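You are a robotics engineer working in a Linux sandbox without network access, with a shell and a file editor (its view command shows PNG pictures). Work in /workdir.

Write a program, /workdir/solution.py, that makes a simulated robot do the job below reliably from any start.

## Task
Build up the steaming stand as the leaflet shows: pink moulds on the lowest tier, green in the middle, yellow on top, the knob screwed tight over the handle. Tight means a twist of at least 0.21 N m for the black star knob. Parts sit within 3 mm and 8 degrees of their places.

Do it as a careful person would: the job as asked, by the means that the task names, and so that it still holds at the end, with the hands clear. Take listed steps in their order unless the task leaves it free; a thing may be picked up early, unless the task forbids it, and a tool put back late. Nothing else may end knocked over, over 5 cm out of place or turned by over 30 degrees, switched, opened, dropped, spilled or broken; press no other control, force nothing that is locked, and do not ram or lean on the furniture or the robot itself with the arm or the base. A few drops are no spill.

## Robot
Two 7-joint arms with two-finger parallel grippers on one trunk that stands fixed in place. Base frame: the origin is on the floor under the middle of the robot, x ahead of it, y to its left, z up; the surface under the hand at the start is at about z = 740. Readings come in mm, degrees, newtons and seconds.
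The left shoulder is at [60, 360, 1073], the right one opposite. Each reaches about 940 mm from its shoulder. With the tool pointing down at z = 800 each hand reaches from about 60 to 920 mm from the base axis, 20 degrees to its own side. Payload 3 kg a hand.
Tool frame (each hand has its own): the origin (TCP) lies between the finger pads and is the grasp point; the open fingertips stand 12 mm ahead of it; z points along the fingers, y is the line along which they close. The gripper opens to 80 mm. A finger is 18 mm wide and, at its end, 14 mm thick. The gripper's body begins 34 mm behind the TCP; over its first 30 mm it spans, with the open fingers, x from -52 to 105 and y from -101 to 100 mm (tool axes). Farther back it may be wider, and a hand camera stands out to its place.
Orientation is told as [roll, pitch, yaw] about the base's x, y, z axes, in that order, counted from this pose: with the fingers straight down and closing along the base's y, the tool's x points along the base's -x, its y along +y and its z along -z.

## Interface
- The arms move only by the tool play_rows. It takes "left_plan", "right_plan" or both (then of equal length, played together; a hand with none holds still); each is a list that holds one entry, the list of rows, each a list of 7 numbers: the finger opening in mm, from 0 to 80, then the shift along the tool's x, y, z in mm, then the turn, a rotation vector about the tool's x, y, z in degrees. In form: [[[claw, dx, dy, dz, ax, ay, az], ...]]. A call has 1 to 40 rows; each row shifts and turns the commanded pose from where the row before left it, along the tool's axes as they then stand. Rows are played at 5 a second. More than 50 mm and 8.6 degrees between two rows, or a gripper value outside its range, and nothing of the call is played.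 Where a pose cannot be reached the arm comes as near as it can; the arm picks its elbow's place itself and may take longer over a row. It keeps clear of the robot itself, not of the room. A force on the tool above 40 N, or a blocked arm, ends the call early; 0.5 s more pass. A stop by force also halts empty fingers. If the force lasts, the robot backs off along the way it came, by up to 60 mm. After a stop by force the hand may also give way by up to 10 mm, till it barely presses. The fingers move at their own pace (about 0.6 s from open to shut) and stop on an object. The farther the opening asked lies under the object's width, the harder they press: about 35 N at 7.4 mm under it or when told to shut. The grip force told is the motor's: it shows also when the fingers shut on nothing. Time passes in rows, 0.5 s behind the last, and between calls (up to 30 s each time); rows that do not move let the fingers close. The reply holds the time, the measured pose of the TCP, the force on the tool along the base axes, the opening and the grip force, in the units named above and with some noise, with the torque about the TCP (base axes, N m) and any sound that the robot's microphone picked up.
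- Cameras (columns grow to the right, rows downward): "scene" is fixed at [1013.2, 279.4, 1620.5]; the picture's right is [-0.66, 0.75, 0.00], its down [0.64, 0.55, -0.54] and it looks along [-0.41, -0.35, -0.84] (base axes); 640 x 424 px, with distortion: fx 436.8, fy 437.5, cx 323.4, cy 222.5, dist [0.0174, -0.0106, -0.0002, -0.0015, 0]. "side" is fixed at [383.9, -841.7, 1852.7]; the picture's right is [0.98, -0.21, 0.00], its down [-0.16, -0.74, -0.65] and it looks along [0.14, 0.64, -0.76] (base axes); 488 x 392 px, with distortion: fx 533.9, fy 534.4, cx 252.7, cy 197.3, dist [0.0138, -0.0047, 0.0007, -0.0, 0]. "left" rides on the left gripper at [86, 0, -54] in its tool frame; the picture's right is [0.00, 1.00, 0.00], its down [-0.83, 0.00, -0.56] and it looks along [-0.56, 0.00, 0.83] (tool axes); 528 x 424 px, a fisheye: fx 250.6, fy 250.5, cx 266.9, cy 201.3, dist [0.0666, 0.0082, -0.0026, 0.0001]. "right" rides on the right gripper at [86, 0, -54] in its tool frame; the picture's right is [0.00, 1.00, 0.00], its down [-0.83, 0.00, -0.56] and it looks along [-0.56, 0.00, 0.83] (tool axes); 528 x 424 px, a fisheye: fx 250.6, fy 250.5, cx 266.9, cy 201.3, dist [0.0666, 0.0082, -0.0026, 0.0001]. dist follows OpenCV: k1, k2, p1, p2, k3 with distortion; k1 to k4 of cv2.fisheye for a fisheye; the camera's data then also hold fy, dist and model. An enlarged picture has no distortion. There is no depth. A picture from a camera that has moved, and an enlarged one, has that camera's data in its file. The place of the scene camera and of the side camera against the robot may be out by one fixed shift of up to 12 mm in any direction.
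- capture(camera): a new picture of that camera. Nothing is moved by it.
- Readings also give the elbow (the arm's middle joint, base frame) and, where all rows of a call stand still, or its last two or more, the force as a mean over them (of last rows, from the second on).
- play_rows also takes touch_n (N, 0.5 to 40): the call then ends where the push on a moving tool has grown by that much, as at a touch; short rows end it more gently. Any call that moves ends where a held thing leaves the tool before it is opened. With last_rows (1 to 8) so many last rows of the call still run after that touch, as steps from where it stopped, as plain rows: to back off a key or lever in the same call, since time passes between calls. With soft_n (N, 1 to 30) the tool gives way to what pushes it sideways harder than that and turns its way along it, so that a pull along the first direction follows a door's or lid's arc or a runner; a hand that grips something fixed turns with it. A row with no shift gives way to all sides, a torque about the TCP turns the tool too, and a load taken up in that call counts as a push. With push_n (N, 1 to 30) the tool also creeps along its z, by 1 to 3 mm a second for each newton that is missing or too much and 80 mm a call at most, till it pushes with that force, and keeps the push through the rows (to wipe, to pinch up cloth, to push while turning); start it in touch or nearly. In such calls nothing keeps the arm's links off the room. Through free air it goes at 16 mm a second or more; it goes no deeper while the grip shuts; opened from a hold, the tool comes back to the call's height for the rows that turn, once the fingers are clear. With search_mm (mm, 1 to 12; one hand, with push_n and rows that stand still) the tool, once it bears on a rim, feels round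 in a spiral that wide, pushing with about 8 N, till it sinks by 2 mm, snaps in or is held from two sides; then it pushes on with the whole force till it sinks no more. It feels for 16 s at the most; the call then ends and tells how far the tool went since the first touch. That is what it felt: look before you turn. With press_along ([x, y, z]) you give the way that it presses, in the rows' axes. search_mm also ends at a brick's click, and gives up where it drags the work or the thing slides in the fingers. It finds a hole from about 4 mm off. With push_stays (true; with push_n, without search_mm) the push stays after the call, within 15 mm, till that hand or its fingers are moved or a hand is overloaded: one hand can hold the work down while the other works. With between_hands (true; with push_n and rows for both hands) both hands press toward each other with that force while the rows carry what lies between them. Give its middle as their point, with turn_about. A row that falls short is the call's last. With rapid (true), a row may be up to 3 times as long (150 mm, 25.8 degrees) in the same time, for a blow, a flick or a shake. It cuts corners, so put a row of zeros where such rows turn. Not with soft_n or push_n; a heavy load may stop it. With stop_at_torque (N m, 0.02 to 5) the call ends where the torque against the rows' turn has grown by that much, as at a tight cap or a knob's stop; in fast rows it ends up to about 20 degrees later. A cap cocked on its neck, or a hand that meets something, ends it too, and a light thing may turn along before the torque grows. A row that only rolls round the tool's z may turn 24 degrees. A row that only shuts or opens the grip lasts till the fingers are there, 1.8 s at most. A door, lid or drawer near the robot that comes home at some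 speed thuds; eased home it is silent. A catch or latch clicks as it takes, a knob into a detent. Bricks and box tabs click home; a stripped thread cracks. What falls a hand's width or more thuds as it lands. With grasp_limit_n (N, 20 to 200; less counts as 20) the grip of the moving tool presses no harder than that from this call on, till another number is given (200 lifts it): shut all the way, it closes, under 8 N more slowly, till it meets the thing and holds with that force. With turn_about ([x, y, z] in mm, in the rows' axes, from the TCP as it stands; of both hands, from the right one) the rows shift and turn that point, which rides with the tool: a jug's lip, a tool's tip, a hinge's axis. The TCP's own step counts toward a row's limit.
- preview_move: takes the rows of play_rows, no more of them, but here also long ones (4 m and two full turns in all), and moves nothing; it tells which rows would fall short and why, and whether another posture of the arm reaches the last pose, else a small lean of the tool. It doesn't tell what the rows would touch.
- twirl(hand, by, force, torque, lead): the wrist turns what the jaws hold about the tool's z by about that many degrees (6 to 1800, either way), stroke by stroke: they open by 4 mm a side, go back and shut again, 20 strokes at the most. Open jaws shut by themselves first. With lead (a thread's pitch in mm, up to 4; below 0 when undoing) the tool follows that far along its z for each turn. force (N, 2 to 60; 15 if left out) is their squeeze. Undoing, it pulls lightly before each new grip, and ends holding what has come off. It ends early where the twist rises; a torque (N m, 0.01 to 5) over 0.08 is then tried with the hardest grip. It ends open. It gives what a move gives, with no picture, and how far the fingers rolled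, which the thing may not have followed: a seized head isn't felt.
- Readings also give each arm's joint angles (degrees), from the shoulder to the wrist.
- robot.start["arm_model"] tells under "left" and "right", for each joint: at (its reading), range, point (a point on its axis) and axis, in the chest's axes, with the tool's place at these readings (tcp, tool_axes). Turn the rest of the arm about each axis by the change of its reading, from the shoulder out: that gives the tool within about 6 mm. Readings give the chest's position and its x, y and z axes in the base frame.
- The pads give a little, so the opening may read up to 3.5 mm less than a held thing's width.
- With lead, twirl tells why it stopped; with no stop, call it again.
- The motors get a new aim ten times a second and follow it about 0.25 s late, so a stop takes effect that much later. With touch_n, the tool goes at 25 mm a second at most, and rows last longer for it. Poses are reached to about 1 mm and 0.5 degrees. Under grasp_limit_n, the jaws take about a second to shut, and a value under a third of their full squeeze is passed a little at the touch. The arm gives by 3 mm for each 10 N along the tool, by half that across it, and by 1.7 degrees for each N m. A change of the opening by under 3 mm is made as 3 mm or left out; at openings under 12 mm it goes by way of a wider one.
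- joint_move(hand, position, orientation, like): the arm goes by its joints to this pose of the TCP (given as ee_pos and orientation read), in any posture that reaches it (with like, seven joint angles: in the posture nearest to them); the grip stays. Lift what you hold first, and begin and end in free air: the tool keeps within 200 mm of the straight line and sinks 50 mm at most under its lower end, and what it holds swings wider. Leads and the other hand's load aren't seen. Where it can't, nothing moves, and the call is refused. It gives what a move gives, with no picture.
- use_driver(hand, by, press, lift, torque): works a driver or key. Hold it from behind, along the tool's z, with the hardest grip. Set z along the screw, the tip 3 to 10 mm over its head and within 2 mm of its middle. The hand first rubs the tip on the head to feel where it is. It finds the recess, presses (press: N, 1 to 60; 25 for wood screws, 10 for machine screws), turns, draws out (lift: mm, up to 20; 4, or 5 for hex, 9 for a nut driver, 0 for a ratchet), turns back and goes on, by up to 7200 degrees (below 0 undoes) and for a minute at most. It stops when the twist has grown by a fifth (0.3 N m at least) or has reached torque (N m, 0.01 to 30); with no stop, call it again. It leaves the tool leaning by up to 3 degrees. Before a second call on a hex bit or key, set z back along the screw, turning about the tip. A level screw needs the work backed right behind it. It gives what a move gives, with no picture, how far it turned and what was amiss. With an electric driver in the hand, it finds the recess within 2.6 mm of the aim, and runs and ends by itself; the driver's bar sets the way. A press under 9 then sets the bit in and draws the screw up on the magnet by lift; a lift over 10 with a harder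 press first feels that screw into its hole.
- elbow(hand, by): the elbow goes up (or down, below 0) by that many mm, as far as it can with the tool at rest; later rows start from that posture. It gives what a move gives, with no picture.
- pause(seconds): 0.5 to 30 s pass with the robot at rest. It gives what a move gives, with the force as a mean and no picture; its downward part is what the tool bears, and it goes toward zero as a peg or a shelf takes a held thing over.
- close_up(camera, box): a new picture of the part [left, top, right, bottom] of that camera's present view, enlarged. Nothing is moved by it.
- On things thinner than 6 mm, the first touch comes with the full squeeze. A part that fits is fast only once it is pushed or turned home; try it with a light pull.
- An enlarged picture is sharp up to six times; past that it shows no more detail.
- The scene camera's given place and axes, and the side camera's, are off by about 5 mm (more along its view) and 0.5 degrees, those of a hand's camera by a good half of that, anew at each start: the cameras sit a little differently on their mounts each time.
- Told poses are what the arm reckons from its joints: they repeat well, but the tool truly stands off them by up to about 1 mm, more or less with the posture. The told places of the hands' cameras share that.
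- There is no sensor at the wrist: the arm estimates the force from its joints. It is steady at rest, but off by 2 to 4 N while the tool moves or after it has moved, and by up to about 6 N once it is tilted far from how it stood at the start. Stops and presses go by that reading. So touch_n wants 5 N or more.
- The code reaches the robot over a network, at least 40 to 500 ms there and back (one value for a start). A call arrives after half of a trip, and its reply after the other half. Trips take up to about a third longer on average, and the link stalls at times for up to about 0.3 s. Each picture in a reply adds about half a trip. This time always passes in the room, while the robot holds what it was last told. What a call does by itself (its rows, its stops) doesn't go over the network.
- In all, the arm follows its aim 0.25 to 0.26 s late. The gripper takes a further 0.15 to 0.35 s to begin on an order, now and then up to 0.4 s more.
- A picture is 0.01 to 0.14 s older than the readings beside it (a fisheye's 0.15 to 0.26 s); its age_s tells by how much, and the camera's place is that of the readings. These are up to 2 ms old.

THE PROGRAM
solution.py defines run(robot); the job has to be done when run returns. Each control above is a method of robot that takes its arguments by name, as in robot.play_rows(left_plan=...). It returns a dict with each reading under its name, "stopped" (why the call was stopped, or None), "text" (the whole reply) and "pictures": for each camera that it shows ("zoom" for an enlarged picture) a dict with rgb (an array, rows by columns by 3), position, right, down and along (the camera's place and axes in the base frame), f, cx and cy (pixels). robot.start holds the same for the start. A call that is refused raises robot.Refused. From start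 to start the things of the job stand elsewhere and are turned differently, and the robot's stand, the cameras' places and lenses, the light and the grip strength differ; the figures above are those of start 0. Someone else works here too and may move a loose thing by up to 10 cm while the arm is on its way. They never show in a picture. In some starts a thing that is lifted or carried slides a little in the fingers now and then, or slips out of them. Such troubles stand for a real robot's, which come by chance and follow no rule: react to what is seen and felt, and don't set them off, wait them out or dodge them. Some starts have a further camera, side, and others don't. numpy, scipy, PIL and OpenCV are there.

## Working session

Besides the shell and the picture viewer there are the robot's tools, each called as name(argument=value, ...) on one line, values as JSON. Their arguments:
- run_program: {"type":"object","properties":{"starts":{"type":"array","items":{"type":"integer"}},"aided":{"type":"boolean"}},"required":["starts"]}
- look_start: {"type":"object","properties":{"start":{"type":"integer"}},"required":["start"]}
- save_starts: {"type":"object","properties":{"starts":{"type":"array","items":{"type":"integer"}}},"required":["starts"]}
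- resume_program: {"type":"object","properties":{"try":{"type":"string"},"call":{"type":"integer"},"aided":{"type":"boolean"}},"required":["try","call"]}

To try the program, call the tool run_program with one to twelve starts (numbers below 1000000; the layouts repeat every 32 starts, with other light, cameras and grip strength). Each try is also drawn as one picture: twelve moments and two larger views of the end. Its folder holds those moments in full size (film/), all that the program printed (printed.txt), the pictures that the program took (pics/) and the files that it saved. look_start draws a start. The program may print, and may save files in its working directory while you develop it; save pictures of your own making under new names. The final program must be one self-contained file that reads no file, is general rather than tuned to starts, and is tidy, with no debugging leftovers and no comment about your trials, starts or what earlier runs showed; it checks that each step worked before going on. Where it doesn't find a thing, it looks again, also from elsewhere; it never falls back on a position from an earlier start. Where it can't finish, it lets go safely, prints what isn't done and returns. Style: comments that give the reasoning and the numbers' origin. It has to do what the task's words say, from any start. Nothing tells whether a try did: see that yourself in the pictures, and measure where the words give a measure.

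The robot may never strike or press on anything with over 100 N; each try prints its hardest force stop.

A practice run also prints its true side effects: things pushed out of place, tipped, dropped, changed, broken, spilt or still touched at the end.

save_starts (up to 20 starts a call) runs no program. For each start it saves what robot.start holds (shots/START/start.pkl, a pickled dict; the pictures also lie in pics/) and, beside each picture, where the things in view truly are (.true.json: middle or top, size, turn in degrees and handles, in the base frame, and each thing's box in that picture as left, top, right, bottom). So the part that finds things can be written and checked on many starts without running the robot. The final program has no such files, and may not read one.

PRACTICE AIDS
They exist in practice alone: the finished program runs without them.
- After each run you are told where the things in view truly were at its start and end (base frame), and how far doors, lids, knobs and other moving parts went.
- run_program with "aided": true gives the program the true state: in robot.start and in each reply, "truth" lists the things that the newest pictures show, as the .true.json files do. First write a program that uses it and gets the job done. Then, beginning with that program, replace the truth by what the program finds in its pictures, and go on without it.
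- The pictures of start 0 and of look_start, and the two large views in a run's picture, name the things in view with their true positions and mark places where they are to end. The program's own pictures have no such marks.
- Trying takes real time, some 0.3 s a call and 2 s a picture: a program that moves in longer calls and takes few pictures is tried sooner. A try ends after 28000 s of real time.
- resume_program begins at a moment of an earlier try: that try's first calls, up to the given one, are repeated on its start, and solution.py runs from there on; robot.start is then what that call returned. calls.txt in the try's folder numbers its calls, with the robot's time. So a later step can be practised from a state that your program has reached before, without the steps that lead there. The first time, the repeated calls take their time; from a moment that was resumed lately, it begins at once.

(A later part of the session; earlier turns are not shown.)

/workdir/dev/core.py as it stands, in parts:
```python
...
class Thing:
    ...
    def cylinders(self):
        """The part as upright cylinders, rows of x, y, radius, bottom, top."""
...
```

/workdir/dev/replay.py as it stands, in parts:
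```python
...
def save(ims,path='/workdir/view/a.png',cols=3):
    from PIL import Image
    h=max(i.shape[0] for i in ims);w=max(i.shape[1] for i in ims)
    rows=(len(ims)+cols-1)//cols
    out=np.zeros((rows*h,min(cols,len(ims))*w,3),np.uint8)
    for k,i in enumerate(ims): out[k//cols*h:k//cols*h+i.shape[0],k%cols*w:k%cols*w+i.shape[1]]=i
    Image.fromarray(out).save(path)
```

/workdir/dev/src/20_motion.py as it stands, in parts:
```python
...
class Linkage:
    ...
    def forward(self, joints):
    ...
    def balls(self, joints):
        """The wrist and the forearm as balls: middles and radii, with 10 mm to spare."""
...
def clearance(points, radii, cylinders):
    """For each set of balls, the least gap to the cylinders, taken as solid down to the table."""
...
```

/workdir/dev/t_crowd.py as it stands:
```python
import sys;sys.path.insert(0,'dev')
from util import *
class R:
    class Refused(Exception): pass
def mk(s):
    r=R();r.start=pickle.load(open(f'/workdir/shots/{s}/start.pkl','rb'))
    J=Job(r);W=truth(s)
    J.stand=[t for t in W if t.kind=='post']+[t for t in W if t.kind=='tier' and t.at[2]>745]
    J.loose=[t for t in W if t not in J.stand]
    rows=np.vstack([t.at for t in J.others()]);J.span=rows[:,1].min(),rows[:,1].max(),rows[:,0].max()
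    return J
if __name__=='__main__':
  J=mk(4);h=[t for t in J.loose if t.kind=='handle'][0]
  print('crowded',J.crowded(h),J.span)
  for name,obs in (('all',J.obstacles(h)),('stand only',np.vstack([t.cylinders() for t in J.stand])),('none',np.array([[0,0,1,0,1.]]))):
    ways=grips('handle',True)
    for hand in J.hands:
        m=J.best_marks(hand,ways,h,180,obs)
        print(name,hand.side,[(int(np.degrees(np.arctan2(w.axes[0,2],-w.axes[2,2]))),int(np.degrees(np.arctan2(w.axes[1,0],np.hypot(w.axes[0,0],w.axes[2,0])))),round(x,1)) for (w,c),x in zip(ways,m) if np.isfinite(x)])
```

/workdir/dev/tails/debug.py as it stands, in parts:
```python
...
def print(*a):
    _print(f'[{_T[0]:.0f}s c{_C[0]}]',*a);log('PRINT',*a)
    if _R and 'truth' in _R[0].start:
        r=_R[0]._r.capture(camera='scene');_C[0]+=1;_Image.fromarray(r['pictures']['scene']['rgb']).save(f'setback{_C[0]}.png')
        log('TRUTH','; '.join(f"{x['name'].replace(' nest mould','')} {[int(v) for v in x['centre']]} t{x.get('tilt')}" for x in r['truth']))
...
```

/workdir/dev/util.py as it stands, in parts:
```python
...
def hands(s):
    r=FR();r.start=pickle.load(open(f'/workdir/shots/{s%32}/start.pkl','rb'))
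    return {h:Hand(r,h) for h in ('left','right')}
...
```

run_program(starts=[4,27,22,24], aided=true)

```text
start 4: the program ran to its end; ended at 1558 s after 670 calls; force stops 0; side effects: none; picture: runs/047_start4/film.png
truly, at the start (base frame, mm): steaming stand base middle [706.0, -80.0, 837.0], turned -90.0 degrees; pink nest mould middle [540.0, 56.0, 753.0], turned -47.0 degrees; pink nest mould middle [654.0, -336.0, 753.0], turned 122.0 degrees; pink nest mould middle [689.0, 168.0, 753.0], turned 175.0 degrees; pink nest mould middle [476.0, -147.0, 753.0], turned 173.0 degrees; steaming tier middle [832.0, 97.0, 763.0], turned -84.0 degrees; green nest mould middle [447.0, 53.0, 753.0], turned 96.0 degrees; green nest mould middle [821.0, -353.0, 753.0], turned 6.0 degrees; green nest mould middle [467.0, -249.0, 753.0], turned 25.0 degrees; green nest mould middle [648.0, 54.0, 753.0], turned 146.0 degrees; steaming tier middle [892.0, -195.0, 763.0], turned -86.0 degrees; yellow nest mould middle [592.0, 144.0, 753.0], turned -76.0 degrees; yellow nest mould middle [623.0, -208.0, 753.0], turned -110.0 degrees; yellow nest mould middle [747.0, -215.0, 753.0], turned 53.0 degrees; yellow nest mould middle [495.0, -38.0, 753.0], turned -166.0 degrees; wooden lifting handle middle [851.0, -52.0, 747.0], turned -6.0 degrees
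truly, at the end (base frame, mm): steaming stand base middle [699.0, -16.0, 837.0], turned -101.0 degrees; pink nest mould middle [746.0, 16.0, 775.0], turned 32.0 degrees; pink nest mould middle [731.0, -62.0, 775.0], turned 119.0 degrees; pink nest mould middle [653.0, -47.0, 775.0], turned 153.0 degrees; pink nest mould middle [668.0, 31.0, 775.0], turned -80.0 degrees; steaming tier middle [700.0, -16.0, 883.0], turned -101.0 degrees; green nest mould middle [749.0, 17.0, 827.0], turned 122.0 degrees; green nest mould middle [667.0, 27.0, 826.0], turned 40.0 degrees; green nest mould middle [649.0, -47.0, 827.0], turned 167.0 degrees; green nest mould middle [732.0, -63.0, 821.0], turned -131.0 degrees; steaming tier middle [700.0, -16.0, 837.0], turned -100.0 degrees; yellow nest mould middle [666.0, 32.0, 872.0], turned -63.0 degrees; yellow nest mould middle [747.0, 19.0, 872.0], turned 5.0 degrees; yellow nest mould middle [729.0, -61.0, 872.0], turned -72.0 degrees; yellow nest mould middle [653.0, -48.0, 867.0], turned -178.0 degrees; wooden lifting handle middle [700.0, -16.0, 913.0], turned 79.0 degrees
[335s c157] Setback: the tier slipped out of the fingers.
[597s c287] Setback: the yellow mould is no longer where it was seen.
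[712s c344] Setback: the yellow mould slipped out of the fingers.
[820s c395] Setback: the yellow mould slipped out of the fingers.
[1058s c511] Setback: the knob slipped out of the fingers.
[1111s c539] Setback: the knob slipped out of the fingers.
[1378s c621] Setback: a mould has left its ring.
[1541s c659] Setback: the knob slipped out of the fingers.
[1557s c669] Not done, because the knob slipped out of the fingers. Still to go on: 2 x green mould, 1 x knob.

start 27: the program ran to its end; ended at 1119 s after 454 calls; force stops 0; side effects: none; picture: runs/047_start27/film.png
truly, at the start (base frame, mm): steaming stand base middle [734.0, -42.0, 837.0], turned -84.0 degrees; pink nest mould middle [828.0, 214.0, 753.0], turned 0.0 degrees; pink nest mould middle [629.0, -302.0, 753.0], turned 85.0 degrees; pink nest mould middle [754.0, 214.0, 753.0], turned -171.0 degrees; pink nest mould middle [461.0, -162.0, 753.0], turned 39.0 degrees; steaming tier middle [908.0, 98.0, 763.0], turned -89.0 degrees; green nest mould middle [660.0, 202.0, 753.0], turned -174.0 degrees; green nest mould middle [703.0, -179.0, 753.0], turned -76.0 degrees; green nest mould middle [782.0, -226.0, 753.0], turned -7.0 degrees; green nest mould middle [741.0, 98.0, 753.0], turned -87.0 degrees; steaming tier middle [907.0, -226.0, 763.0], turned -1.0 degrees; yellow nest mould middle [543.0, 119.0, 753.0], turned -2.0 degrees; yellow nest mould middle [603.0, -183.0, 753.0], turned 7.0 degrees; yellow nest mould middle [715.0, -309.0, 753.0], turned 80.0 degrees; yellow nest mould middle [668.0, 126.0, 753.0], turned -4.0 degrees; wooden lifting handle middle [521.0, -17.0, 747.0], turned 38.0 degrees
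truly, at the end (base frame, mm): steaming stand base middle [708.0, -12.0, 837.0], turned -89.0 degrees; pink nest mould middle [668.0, 27.0, 775.0], turned -147.0 degrees; pink nest mould middle [669.0, -53.0, 775.0], turned -38.0 degrees; pink nest mould middle [747.0, 28.0, 775.0], turned 57.0 degrees; pink nest mould middle [749.0, -52.0, 775.0], turned 35.0 degrees; steaming tier middle [708.0, -12.0, 837.0], turned 91.0 degrees; green nest mould middle [748.0, -51.0, 821.0], turned -178.0 degrees; green nest mould middle [668.0, 28.0, 821.0], turned 140.0 degrees; green nest mould middle [669.0, -52.0, 821.0], turned -11.0 degrees; green nest mould middle [748.0, 28.0, 821.0], turned -101.0 degrees; steaming tier middle [708.0, -12.0, 883.0], turned 1.0 degrees; yellow nest mould middle [748.0, -51.0, 867.0], turned 133.0 degrees; yellow nest mould middle [667.0, 26.0, 867.0], turned 3.0 degrees; yellow nest mould middle [669.0, -53.0, 867.0], turned 15.0 degrees; yellow nest mould middle [747.0, 28.0, 867.0], turned -7.0 degrees; wooden lifting handle middle [708.0, -12.0, 913.0], turned 1.0 degrees
[792s c350] Setback: the stand is no longer where it was seen.
[1118s c453] Done: all parts are on the stand, and the knob is tight.

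start 22: the program ran to its end; ended at 977 s after 398 calls; force stops 0; side effects: none; picture: runs/047_start22/film.png
truly, at the start (base frame, mm): steaming stand base middle [653.0, -21.0, 837.0], turned -89.0 degrees; pink nest mould middle [552.0, 144.0, 753.0], turned -89.0 degrees; pink nest mould middle [544.0, -266.0, 753.0], turned 2.0 degrees; pink nest mould middle [723.0, 205.0, 753.0], turned -80.0 degrees; pink nest mould middle [618.0, -172.0, 753.0], turned 71.0 degrees; steaming tier middle [851.0, 100.0, 763.0], turned -90.0 degrees; green nest mould middle [640.0, 202.0, 753.0], turned -91.0 degrees; green nest mould middle [440.0, -198.0, 753.0], turned -120.0 degrees; green nest mould middle [731.0, -147.0, 753.0], turned 52.0 degrees; green nest mould middle [731.0, 116.0, 753.0], turned 110.0 degrees; steaming tier middle [851.0, -160.0, 763.0], turned -90.0 degrees; yellow nest mould middle [881.0, 233.0, 753.0], turned 64.0 degrees; yellow nest mould middle [474.0, -89.0, 753.0], turned -36.0 degrees; yellow nest mould middle [666.0, -285.0, 753.0], turned -118.0 degrees; yellow nest mould middle [514.0, 5.0, 753.0], turned 91.0 degrees; wooden lifting handle middle [440.0, 88.0, 747.0], turned 71.0 degrees
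truly, at the end (base frame, mm): steaming stand base middle [657.0, -21.0, 837.0], turned -94.0 degrees; pink nest mould middle [694.0, -63.0, 775.0], turned 81.0 degrees; pink nest mould middle [620.0, 22.0, 775.0], turned 176.0 degrees; pink nest mould middle [614.0, -58.0, 775.0], turned -135.0 degrees; pink nest mould middle [699.0, 17.0, 775.0], turned -50.0 degrees; steaming tier middle [657.0, -21.0, 837.0], turned -4.0 degrees; green nest mould middle [693.0, -64.0, 821.0], turned -4.0 degrees; green nest mould middle [699.0, 16.0, 821.0], turned 56.0 degrees; green nest mould middle [619.0, 22.0, 821.0], turned -174.0 degrees; green nest mould middle [614.0, -58.0, 821.0], turned -85.0 degrees; steaming tier middle [657.0, -21.0, 883.0], turned -94.0 degrees; yellow nest mould middle [615.0, -58.0, 867.0], turned 63.0 degrees; yellow nest mould middle [700.0, 16.0, 867.0], turned 139.0 degrees; yellow nest mould middle [620.0, 22.0, 867.0], turned -8.0 degrees; yellow nest mould middle [695.0, -63.0, 867.0], turned -88.0 degrees; wooden lifting handle middle [657.0, -21.0, 913.0], turned 176.0 degrees
[240s c110] Setback: the right arm was stopped on its way: stopped in row 16 (right hand): the arm was blocked (forearm on something outside); the commanded pose is now the measured one.
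[977s c397] Done: all parts are on the stand, and the knob is tight.

start 24: the program ran to its end; ended at 1800 s after 599 calls; force stops 0; side effects: none; picture: runs/047_start24/film.png
truly, at the start (base frame, mm): steaming stand base middle [646.0, -28.0, 837.0], turned -93.0 degrees; pink nest mould middle [531.0, 198.0, 753.0], turned 103.0 degrees; pink nest mould middle [725.0, -287.0, 753.0], turned 24.0 degrees; pink nest mould middle [701.0, 195.0, 753.0], turned 91.0 degrees; pink nest mould middle [388.0, -63.0, 753.0], turned -145.0 degrees; steaming tier middle [850.0, 21.0, 763.0], turned -90.0 degrees; green nest mould middle [617.0, 198.0, 753.0], turned -20.0 degrees; green nest mould middle [602.0, -274.0, 753.0], turned 147.0 degrees; green nest mould middle [436.0, -199.0, 753.0], turned -88.0 degrees; green nest mould middle [596.0, 100.0, 753.0], turned -114.0 degrees; steaming tier middle [851.0, -160.0, 763.0], turned -90.0 degrees; yellow nest mould middle [445.0, 188.0, 753.0], turned 21.0 degrees; yellow nest mould middle [605.0, -188.0, 753.0], turned -14.0 degrees; yellow nest mould middle [825.0, -307.0, 753.0], turned -95.0 degrees; yellow nest mould middle [426.0, 77.0, 753.0], turned -136.0 degrees; wooden lifting handle middle [524.0, -69.0, 747.0], turned -106.0 degrees
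truly, at the end (base frame, mm): steaming stand base middle [649.0, -25.0, 837.0], turned -95.0 degrees; pink nest mould middle [692.0, 11.0, 775.0], turned 141.0 degrees; pink nest mould middle [613.0, 18.0, 775.0], turned 22.0 degrees; pink nest mould middle [606.0, -62.0, 775.0], turned 49.0 degrees; pink nest mould middle [685.0, -68.0, 775.0], turned -176.0 degrees; steaming tier middle [649.0, -26.0, 837.0], turned -5.0 degrees; green nest mould middle [606.0, -61.0, 821.0], turned -142.0 degrees; green nest mould middle [613.0, 18.0, 821.0], turned -110.0 degrees; green nest mould middle [692.0, 10.0, 821.0], turned 121.0 degrees; green nest mould middle [691.0, -85.0, 830.0], turned 85.0 degrees; steaming tier middle [650.0, -25.0, 883.0], turned 175.0 degrees; yellow nest mould middle [694.0, 11.0, 867.0], turned 108.0 degrees; yellow nest mould middle [684.0, -67.0, 872.0], turned -30.0 degrees; yellow nest mould middle [621.0, -1.0, 876.0], turned 30.0 degrees; yellow nest mould middle [609.0, -58.0, 873.0], turned 9.0 degrees; wooden lifting handle middle [420.0, 81.0, 747.0], turned -89.0 degrees
[272s c113] Setback: the right arm was stopped on its way: stopped in row 16 (right hand): the arm was blocked; the commanded pose is now the measured one.
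[1084s c396] Setback: a mould has left its ring.
[1212s c437] Setback: the stand cannot be found.
[1583s c511] Setback: no grip can take the yellow mould from where it lies.
[1644s c535] Setback: no grip can take the yellow mould from where it lies.
[1721s c566] Setback: no grip can take the yellow mould from where it lies.
[1779s c590] Setback: no grip can take the yellow mould from where it lies.
[1799s c598] Not done, because no grip can take the yellow mould from where it lies. Still to go on: 1 x green mould, 3 x yellow mould, 1 x handle, 1 x knob.
```

```bash
cd /workdir; for r in 047_start22 047_start24; do n=$(grep -n "PRINT Setback" runs/$r/log.txt | head -1 | cut -d: -f1); sed -n "$((n-12)),$((n+4))p" runs/$r/log.txt | grep -v "^fit" | cut -c1-330; echo; done; ls runs/047_start22/*.png runs/047_start24/*.png
```

```text
  play c107 right 16  -> [722.5   52.1  955.95 404.92  15.2 ] w 64.4 F [ 0.   1.9 -1.3] J [  29   41    3   80    2   45 -195] 
   WATCH c108 base [653. -21.] -89.0 
   WATCH c109 base [653. -21.] -89.0 
   AROUND shapes109 [(134, 48), (-135, 48), (-45, 48), (44, 33)] 
shape pink [691.06  21.04 762.  ] share 0.99 lean 0.47 off [0.03 0.56 0.09]
shape pink [611.07  20.08 762.  ] share 0.99 lean 0.76 off [ 0.14 -0.05  0.29]
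shape pink [612.03 -59.91 762.  ] share 0.99 lean 0.45 off [ 0.4  -0.91  0.26]
shape pink [692.02 -58.96 762.  ] share 0.99 lean 0.67 off [ 0.87 -0.9  -0.13]
== advance c109 t=235
== pick c109 t=235 right ('tier', array([ 852.01, -158.43,  740.  ]))
  play c110 right 20  -> [ 853.9  -157.4   907.95  319.5    50.01] w 40.5 F [-0.3 -0.5 -1.4] J [  54   67  -53   75   -1   32 -104] stopped in row 16 (right hand): the arm was blocked (forearm on something outside); the commanded pose is now the measured one
PRINT Setback: the right arm was stopped on its way: stopped in row 16 (right hand): the arm was blocked (forearm on something outside); the commanded pose is now the measured one.
TRUTH steaming stand base [653, -20, 837] t0; pink [694, -60, 775] t0; pink [612, 19, 775] t0; pink [614, -61, 775] t0; pink [692, 21, 775] t0; steaming tier [851, 100, 763] t0; green [640, 202, 753] t0; green [440, -198, 753] t0; green [731, -147, 753] t0; green [731, 116, 753] t0; steaming tier [851, -160, 763] t0; yellow [881
== free_hands c111 t=240
  play c112 right 6  -> [ 853.6  -156.5   994.05  319.53   50.2 ] w 40.5 F [ 0.8 -0.4 -1.1] J [  55   59  -54   75   -4   38 -108] 
  play c113 right 11  -> [623.7   27.8  985.45 300.16  25.1 ] w 80.0 F [ 1.2 -0.5 -0.1] J [ 80  43 -52  88   8  65 -88] 

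  play c110 right 16  -> [717.4   42.5  956.12 405.1   15.  ] w 63.6 F [-1.6  1.   0.1] J [  26   39    7   83   -1   44 -194] 
   WATCH c111 base [646. -28.] -93.0 
   WATCH c112 base [646. -28.] -93.0 
   AROUND shapes112 [(133, 48), (-135, 48), (-45, 48), (43, 33)] 
shape pink [688.56   9.22 762.  ] share 1.0 lean 1.55 off [ 0.09 -0.07  0.67]
shape pink [608.72  14.25 762.  ] share 1.0 lean 2.06 off [0.22 0.57 0.75]
shape pink [603.7 -65.6 762. ] share 1.0 lean 1.31 off [-0.43 -0.74  0.63]
shape pink [683.54 -70.62 762.  ] share 1.0 lean 1.5 off [0.16 0.24 0.66]
== advance c112 t=265
== pick c112 t=265 right ('tier', array([ 851.96, -158.98,  740.  ]))
  play c113 right 20  -> [ 851.   -157.7   907.32  319.76   49.8 ] w 39.7 F [-1.3 -0.4  4.1] J [  52   64  -49   76   -7   32 -101] stopped in row 16 (right hand): the arm was blocked; the commanded pose is now the measured one
PRINT Setback: the right arm was stopped on its way: stopped in row 16 (right hand): the arm was blocked; the commanded pose is now the measured one.
TRUTH steaming stand base [646, -28, 837] t0; pink [688, 10, 775] t0; pink [609, 15, 775] t0; pink [603, -65, 775] t0; pink [683, -70, 775] t0; steaming tier [850, 21, 763] t0; green [617, 198, 753] t0; green [602, -274, 753] t0; green [436, -199, 753] t0; green [596, 100, 753] t0; steaming tier [851, -160, 763] t0; yellow [445,
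== free_hands c114 t=272
  play c115 right 6  -> [ 850.1  -157.4   995.22  319.4    50.  ] w 39.7 F [-0.6  0.1  1.5] J [  53   56  -50   76  -10   38 -105] 
  play c116 right 11  -> [617.8   18.6  984.62 300.34  24.9 ] w 79.8 F [0.1 0.1 1.4] J [ 78  39 -47  92   3  62 -85] 

runs/047_start22/film.png
runs/047_start22/setback111.png
runs/047_start22/setback398.png
runs/047_start24/film.png
runs/047_start24/setback114.png
runs/047_start24/setback397.png
runs/047_start24/setback438.png
runs/047_start24/setback512.png
runs/047_start24/setback536.png
runs/047_start24/setback567.png
runs/047_start24/setback591.png
runs/047_start24/setback599.png
```

```bash
cd /workdir; grep -nE "PRINT|^== (pick|relay|carry|screw|insp|right|unscr)|SOUND|NEWPLACE|twirl|twist|^left" runs/047_start4/log.txt | cut -c1-200 | head -90
```

```text
48:== relay c28 t=63 ('handle', array([850.19, -51.89, 740.  ]))
49:== relay c28 t=63 ('green mould', array([646.93,  53.17, 740.  ]))
50:== pick c28 t=63 right ('green mould', array([646.93,  53.17, 740.  ]))
64:== carry_stand c40 t=94 [-16.07  38.8    0.  ]
66:   NEWPLACE c42 t=97 green nest mould [380. -59. 753.] tilt 0 nearest old 130.51
79:   NEWPLACE c52 t=114 steaming stand base [690. -40. 837.] tilt 0 nearest old 43.08
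83:== relay c52 t=114 ('handle', array([850.19, -51.89, 740.  ]))
84:== pick c52 t=114 right ('handle', array([850.19, -51.89, 740.  ]))
97:== relay c63 t=141 ('knob', array([ 594.42, -128.86,  740.  ]))
98:== pick c63 t=141 right ('knob', array([ 594.42, -128.86,  740.  ]))
100:   NEWPLACE c65 t=144 steaming stand base [695. -39. 837.] tilt 0 nearest old 5.1
101:   NEWPLACE c65 t=144 wooden lifting handle [ 358. -301.  747.] tilt 0 nearest old 552.31
113:== pick c74 t=162 left ('pink mould', array([539.88,  54.66, 740.  ]))
145:== pick c91 t=198 left ('pink mould', array([ 474.79, -147.15,  740.  ]))
178:== pick c107 t=232 right ('pink mould', array([689.44, 167.18, 740.  ]))
214:== pick c124 t=269 right ('pink mould', array([ 653.63, -336.48,  740.  ]))
250:== inspect c140 t=296
267:== pick c149 t=313 left ('tier', array([832.13,  99.15, 740.  ]))
278:PRINT Setback: the tier slipped out of the fingers.
286:   NEWPLACE c164 t=350 steaming tier [838.  95. 763.] tilt 0 nearest old 6.32
296:== inspect c165 t=350
319:== pick c177 t=375 right ('tier', array([ 893.03, -193.75,  740.  ]))
337:left 0 6.72
347:== pick c193 t=408 right ('green mould', array([ 821.09, -350.57,  740.  ]))
378:== pick c209 t=438 right ('green mould', array([380., -60., 740.]))
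411:== pick c226 t=473 left ('green mould', array([449.  ,  52.79, 740.  ]))
447:== pick c243 t=507 left ('green mould', array([ 469.47, -247.27,  740.  ]))
483:== inspect c259 t=538
504:== pick c268 t=553 left ('tier', array([839.44,  96.48, 740.  ]))
522:left 0 2.99
532:== pick c284 t=587 right ('yellow mould', array([ 747.61, -212.71,  740.  ]))
535:   NEWPLACE c287 t=597 yellow nest mould [ 768. -301.  753.] tilt 0 nearest old 88.53
538:PRINT Setback: the yellow mould is no longer where it was seen.
550:== inspect c292 t=608
581:== pick c304 t=634 right ('yellow mould', array([ 768.73, -299.59,  740.  ]))
612:== pick c320 t=666 left ('yellow mould', array([591.2 , 142.93, 740.  ]))
646:== pick c337 t=697 left ('yellow mould', array([494.4 , -40.02, 740.  ]))
654:   SOUND ['heard: thud']
656:PRINT Setback: the yellow mould slipped out of the fingers.
663:   NEWPLACE c350 t=724 yellow nest mould [584. -23. 753.] tilt 0 nearest old 90.26
673:== inspect c351 t=724
702:== right c362 t=750 ('yellow mould', array([582.84, -25.44, 744.01]))
720:== pick c371 t=771 left ('yellow mould', array([583.21, -22.66, 740.  ]))
756:== pick c388 t=807 left ('yellow mould', array([ 624.78, -206.29,  740.  ]))
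765:PRINT Setback: the yellow mould slipped out of the fingers.
773:   NEWPLACE c402 t=836 yellow nest mould [ 636. -305.  753.] tilt 180 nearest old 97.87
783:== inspect c403 t=836
830:== right c424 t=879 ('yellow mould', array([ 635.24, -305.64,  764.23]))
859:== right c443 t=916 ('yellow mould', array([422.5,   0. , 757.5]))
862:   NEWPLACE c445 t=922 yellow nest mould [436.  11. 753.] tilt 0 nearest old 76.69
878:== pick c452 t=934 left ('yellow mould', array([435.77,  11.78, 740.  ]))
916:== inspect c469 t=969
941:== pick c478 t=986 right ('handle', array([ 360., -300.,  740.]))
960:left 0 2.87
969:== inspect c495 t=1026
995:== pick c504 t=1042 right ('knob', array([481.2, 160.2, 740. ]))
1004:PRINT Setback: the knob slipped out of the fingers.
1020:== inspect c518 t=1065
1054:== pick c531 t=1090 left ('knob', array([520.28, 132.35, 740.  ]))
1064:PRINT Setback: the knob slipped out of the fingers.
1087:== inspect c552 t=1132
1121:== pick c565 t=1158 right ('knob', array([605.21, 173.52, 740.  ]))
1138:left 0 6.83
1139:== screw_down c576 t=1180 right
1140:   CALL twirl {'hand': 'right', 'by': 1000.0, 'force': 3, 'lead': 1.25} | None | fingers rolled: 1000.0 strokes: 7
1141:twirl 45.1 {'stopped': None, 'clock': 1242.6, 'fingers rolled': 1000.0, 'strokes': 7}
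1143:PEEK twirl []
1144:   CALL twirl {'hand': 'right', 'by': 1000.0, 'force': 3, 'lead': 1.25} | None | fingers rolled: 970.0 strokes: 6
1145:twirl 45.1 {'stopped': None, 'clock': 1304.7, 'fingers rolled': 970.0, 'strokes': 6}
1147:PEEK twirl []
1148:   CALL twirl {'hand': 'right', 'by': 145.0, 'force': 3, 'lead': 1.25} | None | fingers rolled: 145.0 strokes: 3
1149:twirl 45.1 {'stopped': None, 'clock': 1327.4, 'fingers rolled': 145.0, 'strokes': 3}
1151:PEEK twirl []
1180:twist 0.42 -0.0
1187:== inspect c612 t=1363
1215:PRINT Setback: a mould has left its ring.
1229:== inspect c625 t=1383
1259:== relay c636 t=1410 ('knob', array([696.35, -30.72, 919.4 ]))
1260:== pick c636 t=1410 left ('knob', array([696.35, -30.72, 919.4 ]))
1269:== unscrew c643 t=1429 left
1280:   CALL twirl {'hand': 'left', 'by': -1000.0, 'force': 3, 'lead': -1.25} | None | fingers rolled: -750.0 strokes: 5
1281:twirl 48.3 {'stopped': None, 'clock': 1506.0, 'fingers rolled': -750.0, 'strokes': 5}
1282:   NEWPLACE c654 t=1506 steaming stand base [699. -30. 837.] tilt 0 nearest old 9.85
1284:PEEK twirl []
1285:   CALL twirl {'hand': 'left', 'by': -1000.0, 'force': 3, 'lead': -1.25} | the grip shut on nothing | fingers rolled: -8.0 strokes: 2 stopped: the grip shut on nothing
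1286:twirl 0.0 {'stopped': 'the grip shut on nothing', 'clock': 1537.6, 'fingers rolled': -8.0, 'strokes': 2}
1287:   NEWPLACE c656 t=1538 steaming stand base [699. -16. 837.] tilt 0 nearest old 14.0
1289:PEEK twirl []
1293:PRINT Setback: the knob slipped out of the fingers.
1305:PRINT Not done, because the knob slipped out of the fingers. Still to go on: 2 x green mould, 1 x knob.
```

```bash
cd /workdir; python3 - <<'EOF'
from PIL import Image
a=Image.open('runs/047_start22/setback111.png');b=Image.open('runs/047_start24/setback114.png')
o=Image.new('RGB',(1280,424));o.paste(a,(0,0));o.paste(b,(640,0));o.save('/tmp/m.png')
EOF
cat > /tmp/t.py <<'EOF'
import sys;sys.path.insert(0,'dev')
from t_crowd import *
for s,q,p in ((22,[54,67,-53,75,-1,32,-104],[853.9,-157.4,907.95,319.5,50.01]),(24,[52,64,-49,76,-7,32,-101],[851,-157.7,907.3,319.8,49.8])):
    J=mk(s);h=J.hands[0];q=np.array([q],float)
    tcp,axes,piv,sp=h.arm.forward(q);print(tcp,'\n',piv[0])
    b,r=h.arm.balls(q);print(np.c_[b[0],r,[clearance(b[:,k:k+1],r[k],J.stand[0].cylinders())[0] for k in range(len(r))]])
EOF
python3 /tmp/t.py; sed -n 108,112p runs/047_start22/calls.txt
```

```text
[[ 855.05 -157.33  913.02]] 
 [[  59.9  -360.1  1073.1 ]
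 [  59.9  -360.1  1073.1 ]
 [ 230.88 -124.75 1196.54]
 [ 295.57 -147.84 1150.82]
 [ 666.63 -112.1  1027.25]
 [ 666.63 -112.1  1027.25]
 [ 795.57 -108.28  976.71]]
[[ 771.79  -88.69 1002.21   46.    102.77]
 [ 750.97  -71.52 1024.51   54.     84.91]
 [ 727.18  -51.91 1049.99   58.     80.04]
 [ 666.63 -112.1  1027.25   60.     67.57]
 [ 654.27  -88.41  997.48   58.     31.03]
 [ 641.92  -64.71  967.72   58.     -5.47]
 [ 584.72  -67.11  982.53   54.     37.68]
 [ 529.06  -72.48 1001.07   54.     92.01]
 [ 482.67  -95.6  1041.93   65.    146.05]
 [ 439.36 -124.66 1090.23   75.    205.36]
 [ 369.78 -140.69 1126.11   75.    283.63]
 [ 295.57 -147.84 1150.82   80.    352.9 ]]
[[ 851.7  -159.18  910.53]] 
 [[  60.   -359.9  1073.2 ]
 [  60.   -359.9  1073.2 ]
 [ 234.89 -136.11 1211.76]
 [ 298.57 -155.72 1163.06]
 [ 666.44 -117.17 1030.93]
 [ 666.44 -117.17 1030.93]
 [ 793.24 -110.67  975.56]]
[[ 769.84  -91.25 1001.55   46.    104.56]
 [ 749.38  -74.27 1024.3    54.     87.11]
 [ 725.99  -54.86 1050.31   58.     82.56]
 [ 666.44 -117.17 1030.93   60.     69.83]
 [ 652.3   -94.41 1001.22   58.     33.2 ]
 [ 638.16  -71.66  971.52   58.     -3.57]
 [ 581.21  -74.6   987.63   54.     38.29]
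 [ 526.03  -80.38 1007.45   54.     92.13]
 [ 481.45 -103.23 1049.55   65.    145.77]
 [ 440.41 -131.77 1099.07   75.    204.51]
 [ 372.14 -148.01 1136.63   75.    282.32]
 [ 298.57 -155.72 1163.06   80.    351.38]]
108 234.8 s close_up
109 235.2 s capture
110 240.4 s play_rows
111 240.6 s capture
112 242.7 s play_rows
```

View /tmp/m.png

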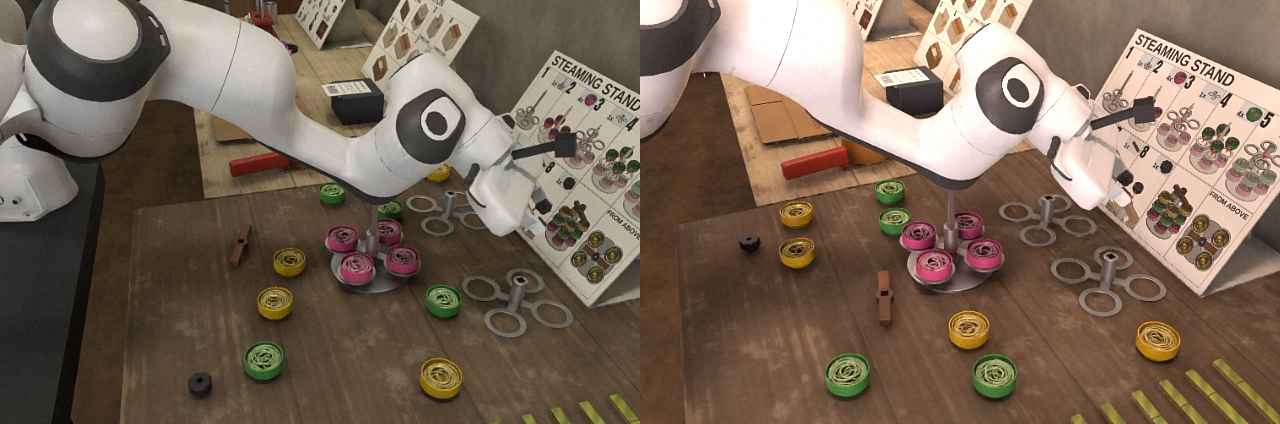

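```bash
cd /workdir; sed -n '995,1005p;1054,1065p;1121,1218p' runs/047_start4/log.txt | grep -vE "^fit|PEEK" | cut -c1-210
```

```text
== pick c504 t=1042 right ('knob', array([481.2, 160.2, 740. ]))
  play c505 right 18  -> [481.1  159.7  815.08 285.6    0.  ] w 46.0 F [0.9 0.2 0.9] J [ 83  49 -37  97  38  48 -76] 
   WATCH c506 base [695. -38.] -90.0 tier:z883 t0 y1 | tier:z837 t0 y1 | handle:z913 t0 y0
  play c507 right 5  -> [479.9  160.3  799.28 285.1    0.  ] w 46.0 F [-0.2  0.3  3.3] J [ 83  50 -36  96  39  46 -76] 
  play c508 right 5 {'touch_n': 7.0} -> [480.8  159.3  760.58 285.1    0.  ] w 46.0 F [-0.2  0.3  2.3] J [ 81  55 -34  95  41  44 -78] 
  play c509 right 1  -> [480.7  159.3  760.58 285.1    0.  ] w 29.2 F [-0.2  0.2  2.3] J [ 81  55 -34  95  41  44 -78] 
  play c510 right 1  -> [480.7  159.3  760.58 285.1    0.  ] w 29.2 F [-0.1  0.3  2.2] J [ 81  55 -34  95  41  44 -78] 
  play c511 right 11  -> [574.    96.5  859.98 285.2   -0.1 ] w 0.0 F [0.  0.6 1.4] J [ 74  48 -40  92  36  54 -84] ?
PRINT Setback: the knob slipped out of the fingers.
TRUTH steaming stand base [695, -38, 837] t0; pink [735, 2, 775] t0; pink [736, -78, 775] t0; pink [655, -78, 775] t0; pink [655, 2, 775] t0; steaming tier [695, -38, 883] t0; green [734, 2, 821] t0; green [654
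== pick c531 t=1090 left ('knob', array([520.28, 132.35, 740.  ]))
  play c532 right 23  -> [ 380.3  -500.1  1048.28  180.2    -0.3 ] w 79.8 F [1.2 0.9 1.4] J [ 25 -48 -44 153 -34  69   5] 
  play c533 left 15  -> [519.6 131.7 815.8 150.8  -0. ] w 45.8 F [ 1.9  0.8 -0.4] J [-18  29  41 132 -38  31  24] 
   WATCH c534 base [695. -38.] -90.0 tier:z883 t0 y1 | tier:z837 t0 y1 | handle:z913 t0 y0
  play c535 left 5  -> [521.8 131.2 800.3 150.3   0. ] w 45.8 F [ 1.2  1.  -1.5] J [-16  31  39 131 -40  30  25] 
  play c536 left 5 {'touch_n': 7.0} -> [520.8 131.6 760.2 149.9   0.1] w 45.8 F [ 1.1  0.5 -1.1] J [-13  37  34 129 -47  27  29] 
  play c537 left 1  -> [520.8 131.6 760.1 149.9   0.1] w 29.2 F [ 1.2  0.5 -0.9] J [-13  37  34 129 -47  27  29] 
  play c538 left 1  -> [520.8 131.6 760.1 149.9   0.1] w 29.2 F [ 1.1  0.5 -0.8] J [-13  37  34 129 -47  27  29] 
  play c539 left 21  -> [520.7 131.3 903.2 149.9   0. ] w 0.0 F [ 1.1  1.3 -2.8] J [-31  17  56 134 -22  39  12] ?
PRINT Setback: the knob slipped out of the fingers.
TRUTH steaming stand base [695, -38, 837] t0; pink [735, 2, 775] t0; pink [736, -78, 775] t0; pink [655, -78, 775] t0; pink [655, 2, 775] t0; steaming tier [695, -38, 883] t0; green [734, 2, 821] t0; green [654
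== pick c565 t=1158 right ('knob', array([605.21, 173.52, 740.  ]))
  play c566 right 15  -> [604.7  173.9  815.78 271.9   -0.1 ] w 46.0 F [ 0.3 -0.2  1.8] J [ 30  60  23  66 -24  58 -37] 
   WATCH c567 base [695. -38.] -90.0 tier:z883 t0 y1 | tier:z837 t0 y1 | handle:z913 t0 y0
  play c568 right 5  -> [605.7  173.3  799.68 271.9   -0.1 ] w 46.0 F [-0.6  0.4  1.6] J [ 30  62  23  65 -24  57 -37] 
  play c569 right 5 {'touch_n': 7.0} -> [604.5  172.4  760.18 271.9   -0.2 ] w 46.0 F [-0.1 -0.4  2.6] J [ 30  66  22  63 -24  55 -37] 
  play c570 right 1  -> [604.5  172.5  760.28 271.9   -0.2 ] w 29.2 F [0.  1.  1.9] J [ 31  66  22  63 -24  55 -38] 
  play c571 right 1  -> [604.4  172.5  760.28 271.9   -0.2 ] w 29.2 F [0.  0.9 1.9] J [ 31  66  22  63 -24  55 -38] 
  play c572 right 15  -> [693.3   32.1  967.08 270.3   -0.1 ] w 29.2 F [-0.1 -0.1  0.6] J [ 14  45  26  72 -20  68 -49] 
   WATCH c573 base [695. -38.] -90.0 tier:z883 t0 y1 | tier:z837 t0 y1 | handle:z913 t0 y0
   WATCH c574 base [695. -38.] -90.0 tier:z883 t0 y1 | tier:z837 t0 y1 | handle:z913 t0 y0
  play c575 right 8  -> [694.5  -39.2  960.08 269.3   -0.1 ] w 29.2 F [0.7 0.  0.8] J [  6  38  26  84 -18  62 -53] 
  play c576 right 5 {'touch_n': 7.0} -> [694.6  -39.   947.08 269.8   -0.  ] w 29.2 F [-0.8  0.7  2.7] J [  7  39  26  85 -18  61 -53] stopped in row 2 (right hand): TOUCH
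left 0 6.83
== screw_down c576 t=1180 right
   CALL twirl {'hand': 'right', 'by': 1000.0, 'force': 3, 'lead': 1.25} | None | fingers rolled: 1000.0 strokes: 7
twirl 45.1 {'stopped': None, 'clock': 1242.6, 'fingers rolled': 1000.0, 'strokes': 7}
   WATCH c578 base [695. -39.] -90.0 tier:z883 t0 y1 | tier:z837 t0 y1 | handle:z913 t0 y0
   CALL twirl {'hand': 'right', 'by': 1000.0, 'force': 3, 'lead': 1.25} | None | fingers rolled: 970.0 strokes: 6
twirl 45.1 {'stopped': None, 'clock': 1304.7, 'fingers rolled': 970.0, 'strokes': 6}
   WATCH c580 BAD base [695. -38.] -90.0 tier:z883 t0 y0 | g1:dz6 t26 dyaw-41 | g2:dz0 t0 dyaw24 | g3:dz6 t27 dyaw-3 | g0:dz0 t0 dyaw-4 | tier:z837 t0 y1 | handle:z913 t0 y0
   CALL twirl {'hand': 'right', 'by': 145.0, 'force': 3, 'lead': 1.25} | None | fingers rolled: 145.0 strokes: 3
twirl 45.1 {'stopped': None, 'clock': 1327.4, 'fingers rolled': 145.0, 'strokes': 3}
   WATCH c582 BAD base [695. -39.] -90.0 tier:z883 t0 y0 | g1:dz6 t26 dyaw0 | g3:dz6 t27 dyaw0 | tier:z837 t0 y1 | handle:z913 t0 y0
  play c583 right 1  -> [695.5  -38.6  939.68 133.7   -0.1 ] w 45.1 F [-0.8  0.5  0.7] J [30 37 -3 85  2 59 72] 
  play c584 right 1  -> [695.5  -38.6  939.58 133.7   -0.1 ] w 45.1 F [-1.   0.5  0.7] J [30 37 -3 85  2 59 72] 
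  play c585 right 18  -> [695.4  -38.8  939.88 241.8   -0.1 ] w 45.1 F [0.6 1.  0.5] J [ 15  37  15  85 -10  59 -29] 
  play c586 right 1  -> [695.1  -38.7  939.88 241.7   -0.1 ] w 31.3 F [1.2 1.3 1.3] J [ 15  37  15  85 -10  59 -29] 
  play c587 right 1  -> [695.1  -38.7  939.88 241.7   -0.1 ] w 31.3 F [1.3 1.4 1.4] J [ 15  37  15  85 -10  59 -29] 
   CALL play_rows {'stop_at_torque': 0.3, 'push_n': 15, 'push_stays': True} | stopped in row 24 (right hand): the torque grew by the amount asked; the commanded pose is now the measured one | right joints allow
  play c588 right 26 {'stop_at_torque': 0.3, 'push_n': 15, 'push_stays': True} -> [696.9  -38.7  939.28 148.9   -0.3 ] w 29.2 F [ 0.1 -1.   2.5] J [28 36 -1 86  1 57 57] stopped in row 24 (right hand): the torq
  play c589 right 4 {'push_n': 15, 'push_stays': True} -> [696.9  -38.6  939.18 149.    -0.3 ] w 29.2 F [-4.1 -3.3 15.5] J [28 36 -1 86  1 57 57] 
  play c590 right 1 {'push_n': 15, 'push_stays': True} -> [697.   -38.3  939.18 148.21  -0.5 ] w 29.2 F [-4.8 -2.8 15.7] J [28 36 -1 86  1 57 58] 
  play c591 right 1 {'push_n': 15, 'push_stays': True} -> [697.6  -37.   939.28 146.01  -0.3 ] w 29.2 F [-0.1  0.5 10.8] J [28 36 -2 86  1 57 60] 
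  play c592 right 1 {'push_n': 15, 'push_stays': True} -> [697.9  -36.8  939.28 144.21  -0.5 ] w 29.2 F [ 0.7  0.4 13.8] J [28 36 -2 86  1 57 62] 
  play c593 right 1 {'push_n': 15, 'push_stays': True} -> [697.9  -36.7  939.18 142.61  -0.4 ] w 29.4 F [ 0.9  1.3 16.6] J [28 36 -2 86  2 57 63] 
  play c594 right 1 {'push_n': 15, 'push_stays': True} -> [697.9  -36.8  939.18 140.41  -0.4 ] w 29.4 F [ 0.5 -0.5 14.2] J [29 36 -2 86  2 57 66] 
  play c595 right 1 {'push_n': 15, 'push_stays': True} -> [698.3  -36.3  939.18 138.41  -0.3 ] w 29.4 F [-0.9 -0.6 17. ] J [29 37 -3 86  2 57 67] 
  play c596 right 1 {'push_n': 15, 'push_stays': True} -> [698.3  -36.6  939.18 136.01  -0.4 ] w 29.4 F [ 0.9  0.5 13.5] J [30 36 -3 86  2 57 70] 
  play c597 right 1 {'push_n': 15, 'push_stays': True} -> [698.3  -36.8  939.18 134.51  -0.4 ] w 29.4 F [-2.7 -0.3 17.2] J [30 36 -4 86  2 57 71] 
  play c598 right 6 {'push_n': 1} -> [698.   -37.4  939.28 133.81  -0.4 ] w 29.4 F [0.8 3.3 1.8] J [30 36 -4 85  2 57 72] 
  play c599 right 1  -> [697.8  -38.2  939.08 133.2   -0.4 ] w 46.2 F [0.2 1.4 1.9] J [30 36 -4 86  3 57 72] 
  play c600 right 1  -> [697.8  -38.2  939.18 133.3   -0.4 ] w 46.2 F [0.3 1.5 1.9] J [30 36 -4 86  3 57 72] 
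  play c601 right 1  -> [697.6  -37.9  939.08 149.6   -0.4 ] w 46.2 F [0.  0.1 2.5] J [28 36 -1 86  1 57 57] 
  play c602 right 1  -> [697.8  -38.1  939.08 147.3   -0.4 ] w 46.2 F [0.9 0.8 1.9] J [28 36 -1 86  1 57 59] 
  play c603 right 1  -> [697.8  -38.1  939.08 145.4   -0.4 ] w 46.2 F [0.3 0.9 1.5] J [28 36 -2 86  1 57 61] 
  play c604 right 1  -> [697.8  -38.1  939.08 143.1   -0.4 ] w 46.2 F [0.6 0.2 0.9] J [28 36 -2 86  1 57 63] 
  play c605 right 1  -> [697.8  -38.   939.08 141.2   -0.4 ] w 46.2 F [ 0.9 -0.4  0.5] J [29 36 -2 86  2 57 65] 
  play c606 right 1  -> [696.8  -38.3  938.98 139.4   -0.4 ] w 46.2 F [ 0.8 -0.7  1. ] J [29 36 -3 86  2 57 66] 
  play c607 right 1  -> [697.5  -38.4  939.48 137.2    0.  ] w 46.2 F [ 1.1 -0.8 -0.1] J [29 37 -3 85  2 58 68] 
  play c608 right 1  -> [697.1  -38.4  939.08 135.3   -0.3 ] w 46.2 F [ 1.7 -0.2  1.5] J [30 36 -4 86  2 57 70] 
  play c609 right 1  -> [697.2  -38.5  939.18 133.4   -0.3 ] w 46.2 F [ 0.  -0.1  1. ] J [30 36 -4 86  3 57 72] 
twist 0.42 -0.0
   WATCH c610 BAD base [696. -36.] -99.0 tier:z883 t0 y-1 | g1:dz6 t22 dyaw-3 | g3:dz6 t27 dyaw-2 | g0:dz0 t0 dyaw-4 | tier:z837 t0 y0 | handle:z913 t0 y-1
  play c611 right 5  -> [697.4  -38.2  978.98 133.5   -0.1 ] w 46.2 F [0.  0.5 0.8] J [30 34 -4 83  2 63 72] 
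   WATCH c612 BAD base [696. -36.] -99.0 tier:z883 t0 y-1 | g1:dz6 t22 dyaw0 | g3:dz6 t27 dyaw0 | tier:z837 t0 y0 | handle:z913 t0 y-1
on 0.99 [ 0.9   3.45 -0.29] 0.23 0.39
== inspect c612 t=1363
  play c613 right 9  -> [540.1   51.2  950.58 149.77 -14.9 ] w 46.2 F [0.4 1.  2.1] J [ 47  20  -4 111 -18  46  86] 
   WATCH c614 BAD base [696. -36.] -99.0 tier:z883 t0 y-1 | g1:dz6 t22 dyaw0 | g3:dz6 t27 dyaw0 | tier:z837 t0 y0 | handle:z913 t0 y-1
  play c615 right 14  -> [ 568.2  -165.1   951.68  224.97  -15.4 ] w 46.2 F [1.  2.7 0.8] J [ 17   4   4 137  14  25 -36] 
   WATCH c616 BAD base [696. -36.] -99.0 tier:z883 t0 y-1 | g1:dz6 t22 dyaw0 | g3:dz6 t27 dyaw0 | tier:z837 t0 y0 | handle:z913 t0 y-1
  play c617 right 14  -> [ 785.2  -193.4   950.68  299.88  -14.9 ] w 46.2 F [-0.1 -1.3 -0.2] J [   3   48   10   65    6   73 -112] 
   WATCH c618 BAD base [696. -36.] -99.0 tier:z883 t0 y-1 | g1:dz6 t22 dyaw0 | g3:dz6 t27 dyaw0 | tier:z837 t0 y0 | handle:z913 t0 y-1
  play c619 right 18  -> [ 763.9    32.8  1025.98  405.25   14.9 ] w 46.2 F [ 1.9  0.3 -0.9] J [  14   46   24   64  -15   59 -190] 
   WATCH c620 BAD base [696. -36.] -99.0 tier:z883 t0 y-1 | g1:dz6 t22 dyaw0 | g3:dz6 t27 dyaw0 | tier:z837 t0 y0 | handle:z913 t0 y-1
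   WATCH c621 BAD base [696. -36.] -99.0 tier:z883 t0 y-1 | g1:dz6 t22 dyaw0 | g3:dz6 t27 dyaw0 | tier:z837 t0 y0 | handle:z913 t0 y-1
   AROUND shapes621 [(149, 62), (-135, 62), (-60, 62), (45, 32)] green [745, -2, 827] t22; green [646, -68, 827] t27
shape yellow [743.06  -2.83 854.  ] share 0.98 lean 2.87 off [ 0.16  0.61 -0.23]
shape yellow [664.16  10.42 854.  ] share 0.99 lean 0.83 off [-0.47  0.05  0.34]
shape yellow [650.92 -68.48 854.  ] share 0.99 lean 1.61 off [-1.29 -0.41  0.59]
shape yellow [729.81 -81.72 854.  ] share 0.98 lean 0.0 off [0. 0. 0.]
shape green [742.24  -2.42 808.  ] share 0.91 lean 12.05 off [1.  1.1 7. ]
shape green [663.33  10.75 808.  ] share 0.95 lean 2.06 off [-0.75  0.56  0.17]
shape green [650.17 -68.16 808.  ] share 0.92 lean 27.9 off [-2.22 -0.05  5.49]
shape green [729.08 -81.33 808.  ] share 0.94 lean 1.84 off [ 1.2   0.47 -0.79]
search green share 0.91 waist [647.7  -67.96 831.02] axis [ 0.44 -0.12  0.89] lean 27.33
search green share 0.9 waist [743.72  -1.78 827.9 ] axis [ 0.34  0.24 -0.91] lean 155.28
shape pink [743.13  -3.48 762.  ] share 0.85 lean 2.13 off [-0.59  2.72 -0.45]
shape pink [664.39  10.69 762.  ] share 0.95 lean 3.01 off [-1.49  1.51 -0.12]
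shape pink [650.22 -68.05 762.  ] share 0.91 lean 0.97 off [-0.53 -0.26 -0.51]
shape pink [728.96 -82.21 762.  ] share 0.9 lean 29.27 off [ 1.56  0.93 -2.79]
PRINT Setback: a mould has left its ring.
TRUTH steaming stand base [696, -36, 837] t0; pink [742, -2, 775] t0; pink [730, -82, 775] t0; pink [650, -68, 775] t0; pink [663, 11, 775] t0; steaming tier [696, -36, 883] t0; green [745, -2, 827] t22; green 
== free_hands c622 t=1378
  play c623 right 8  -> [674.1  -10.4  984.78 374.95  24.9 ] w 80.0 F [0.4 1.  0.6] J [  18   24   13  108  -24   26 -147] 
```

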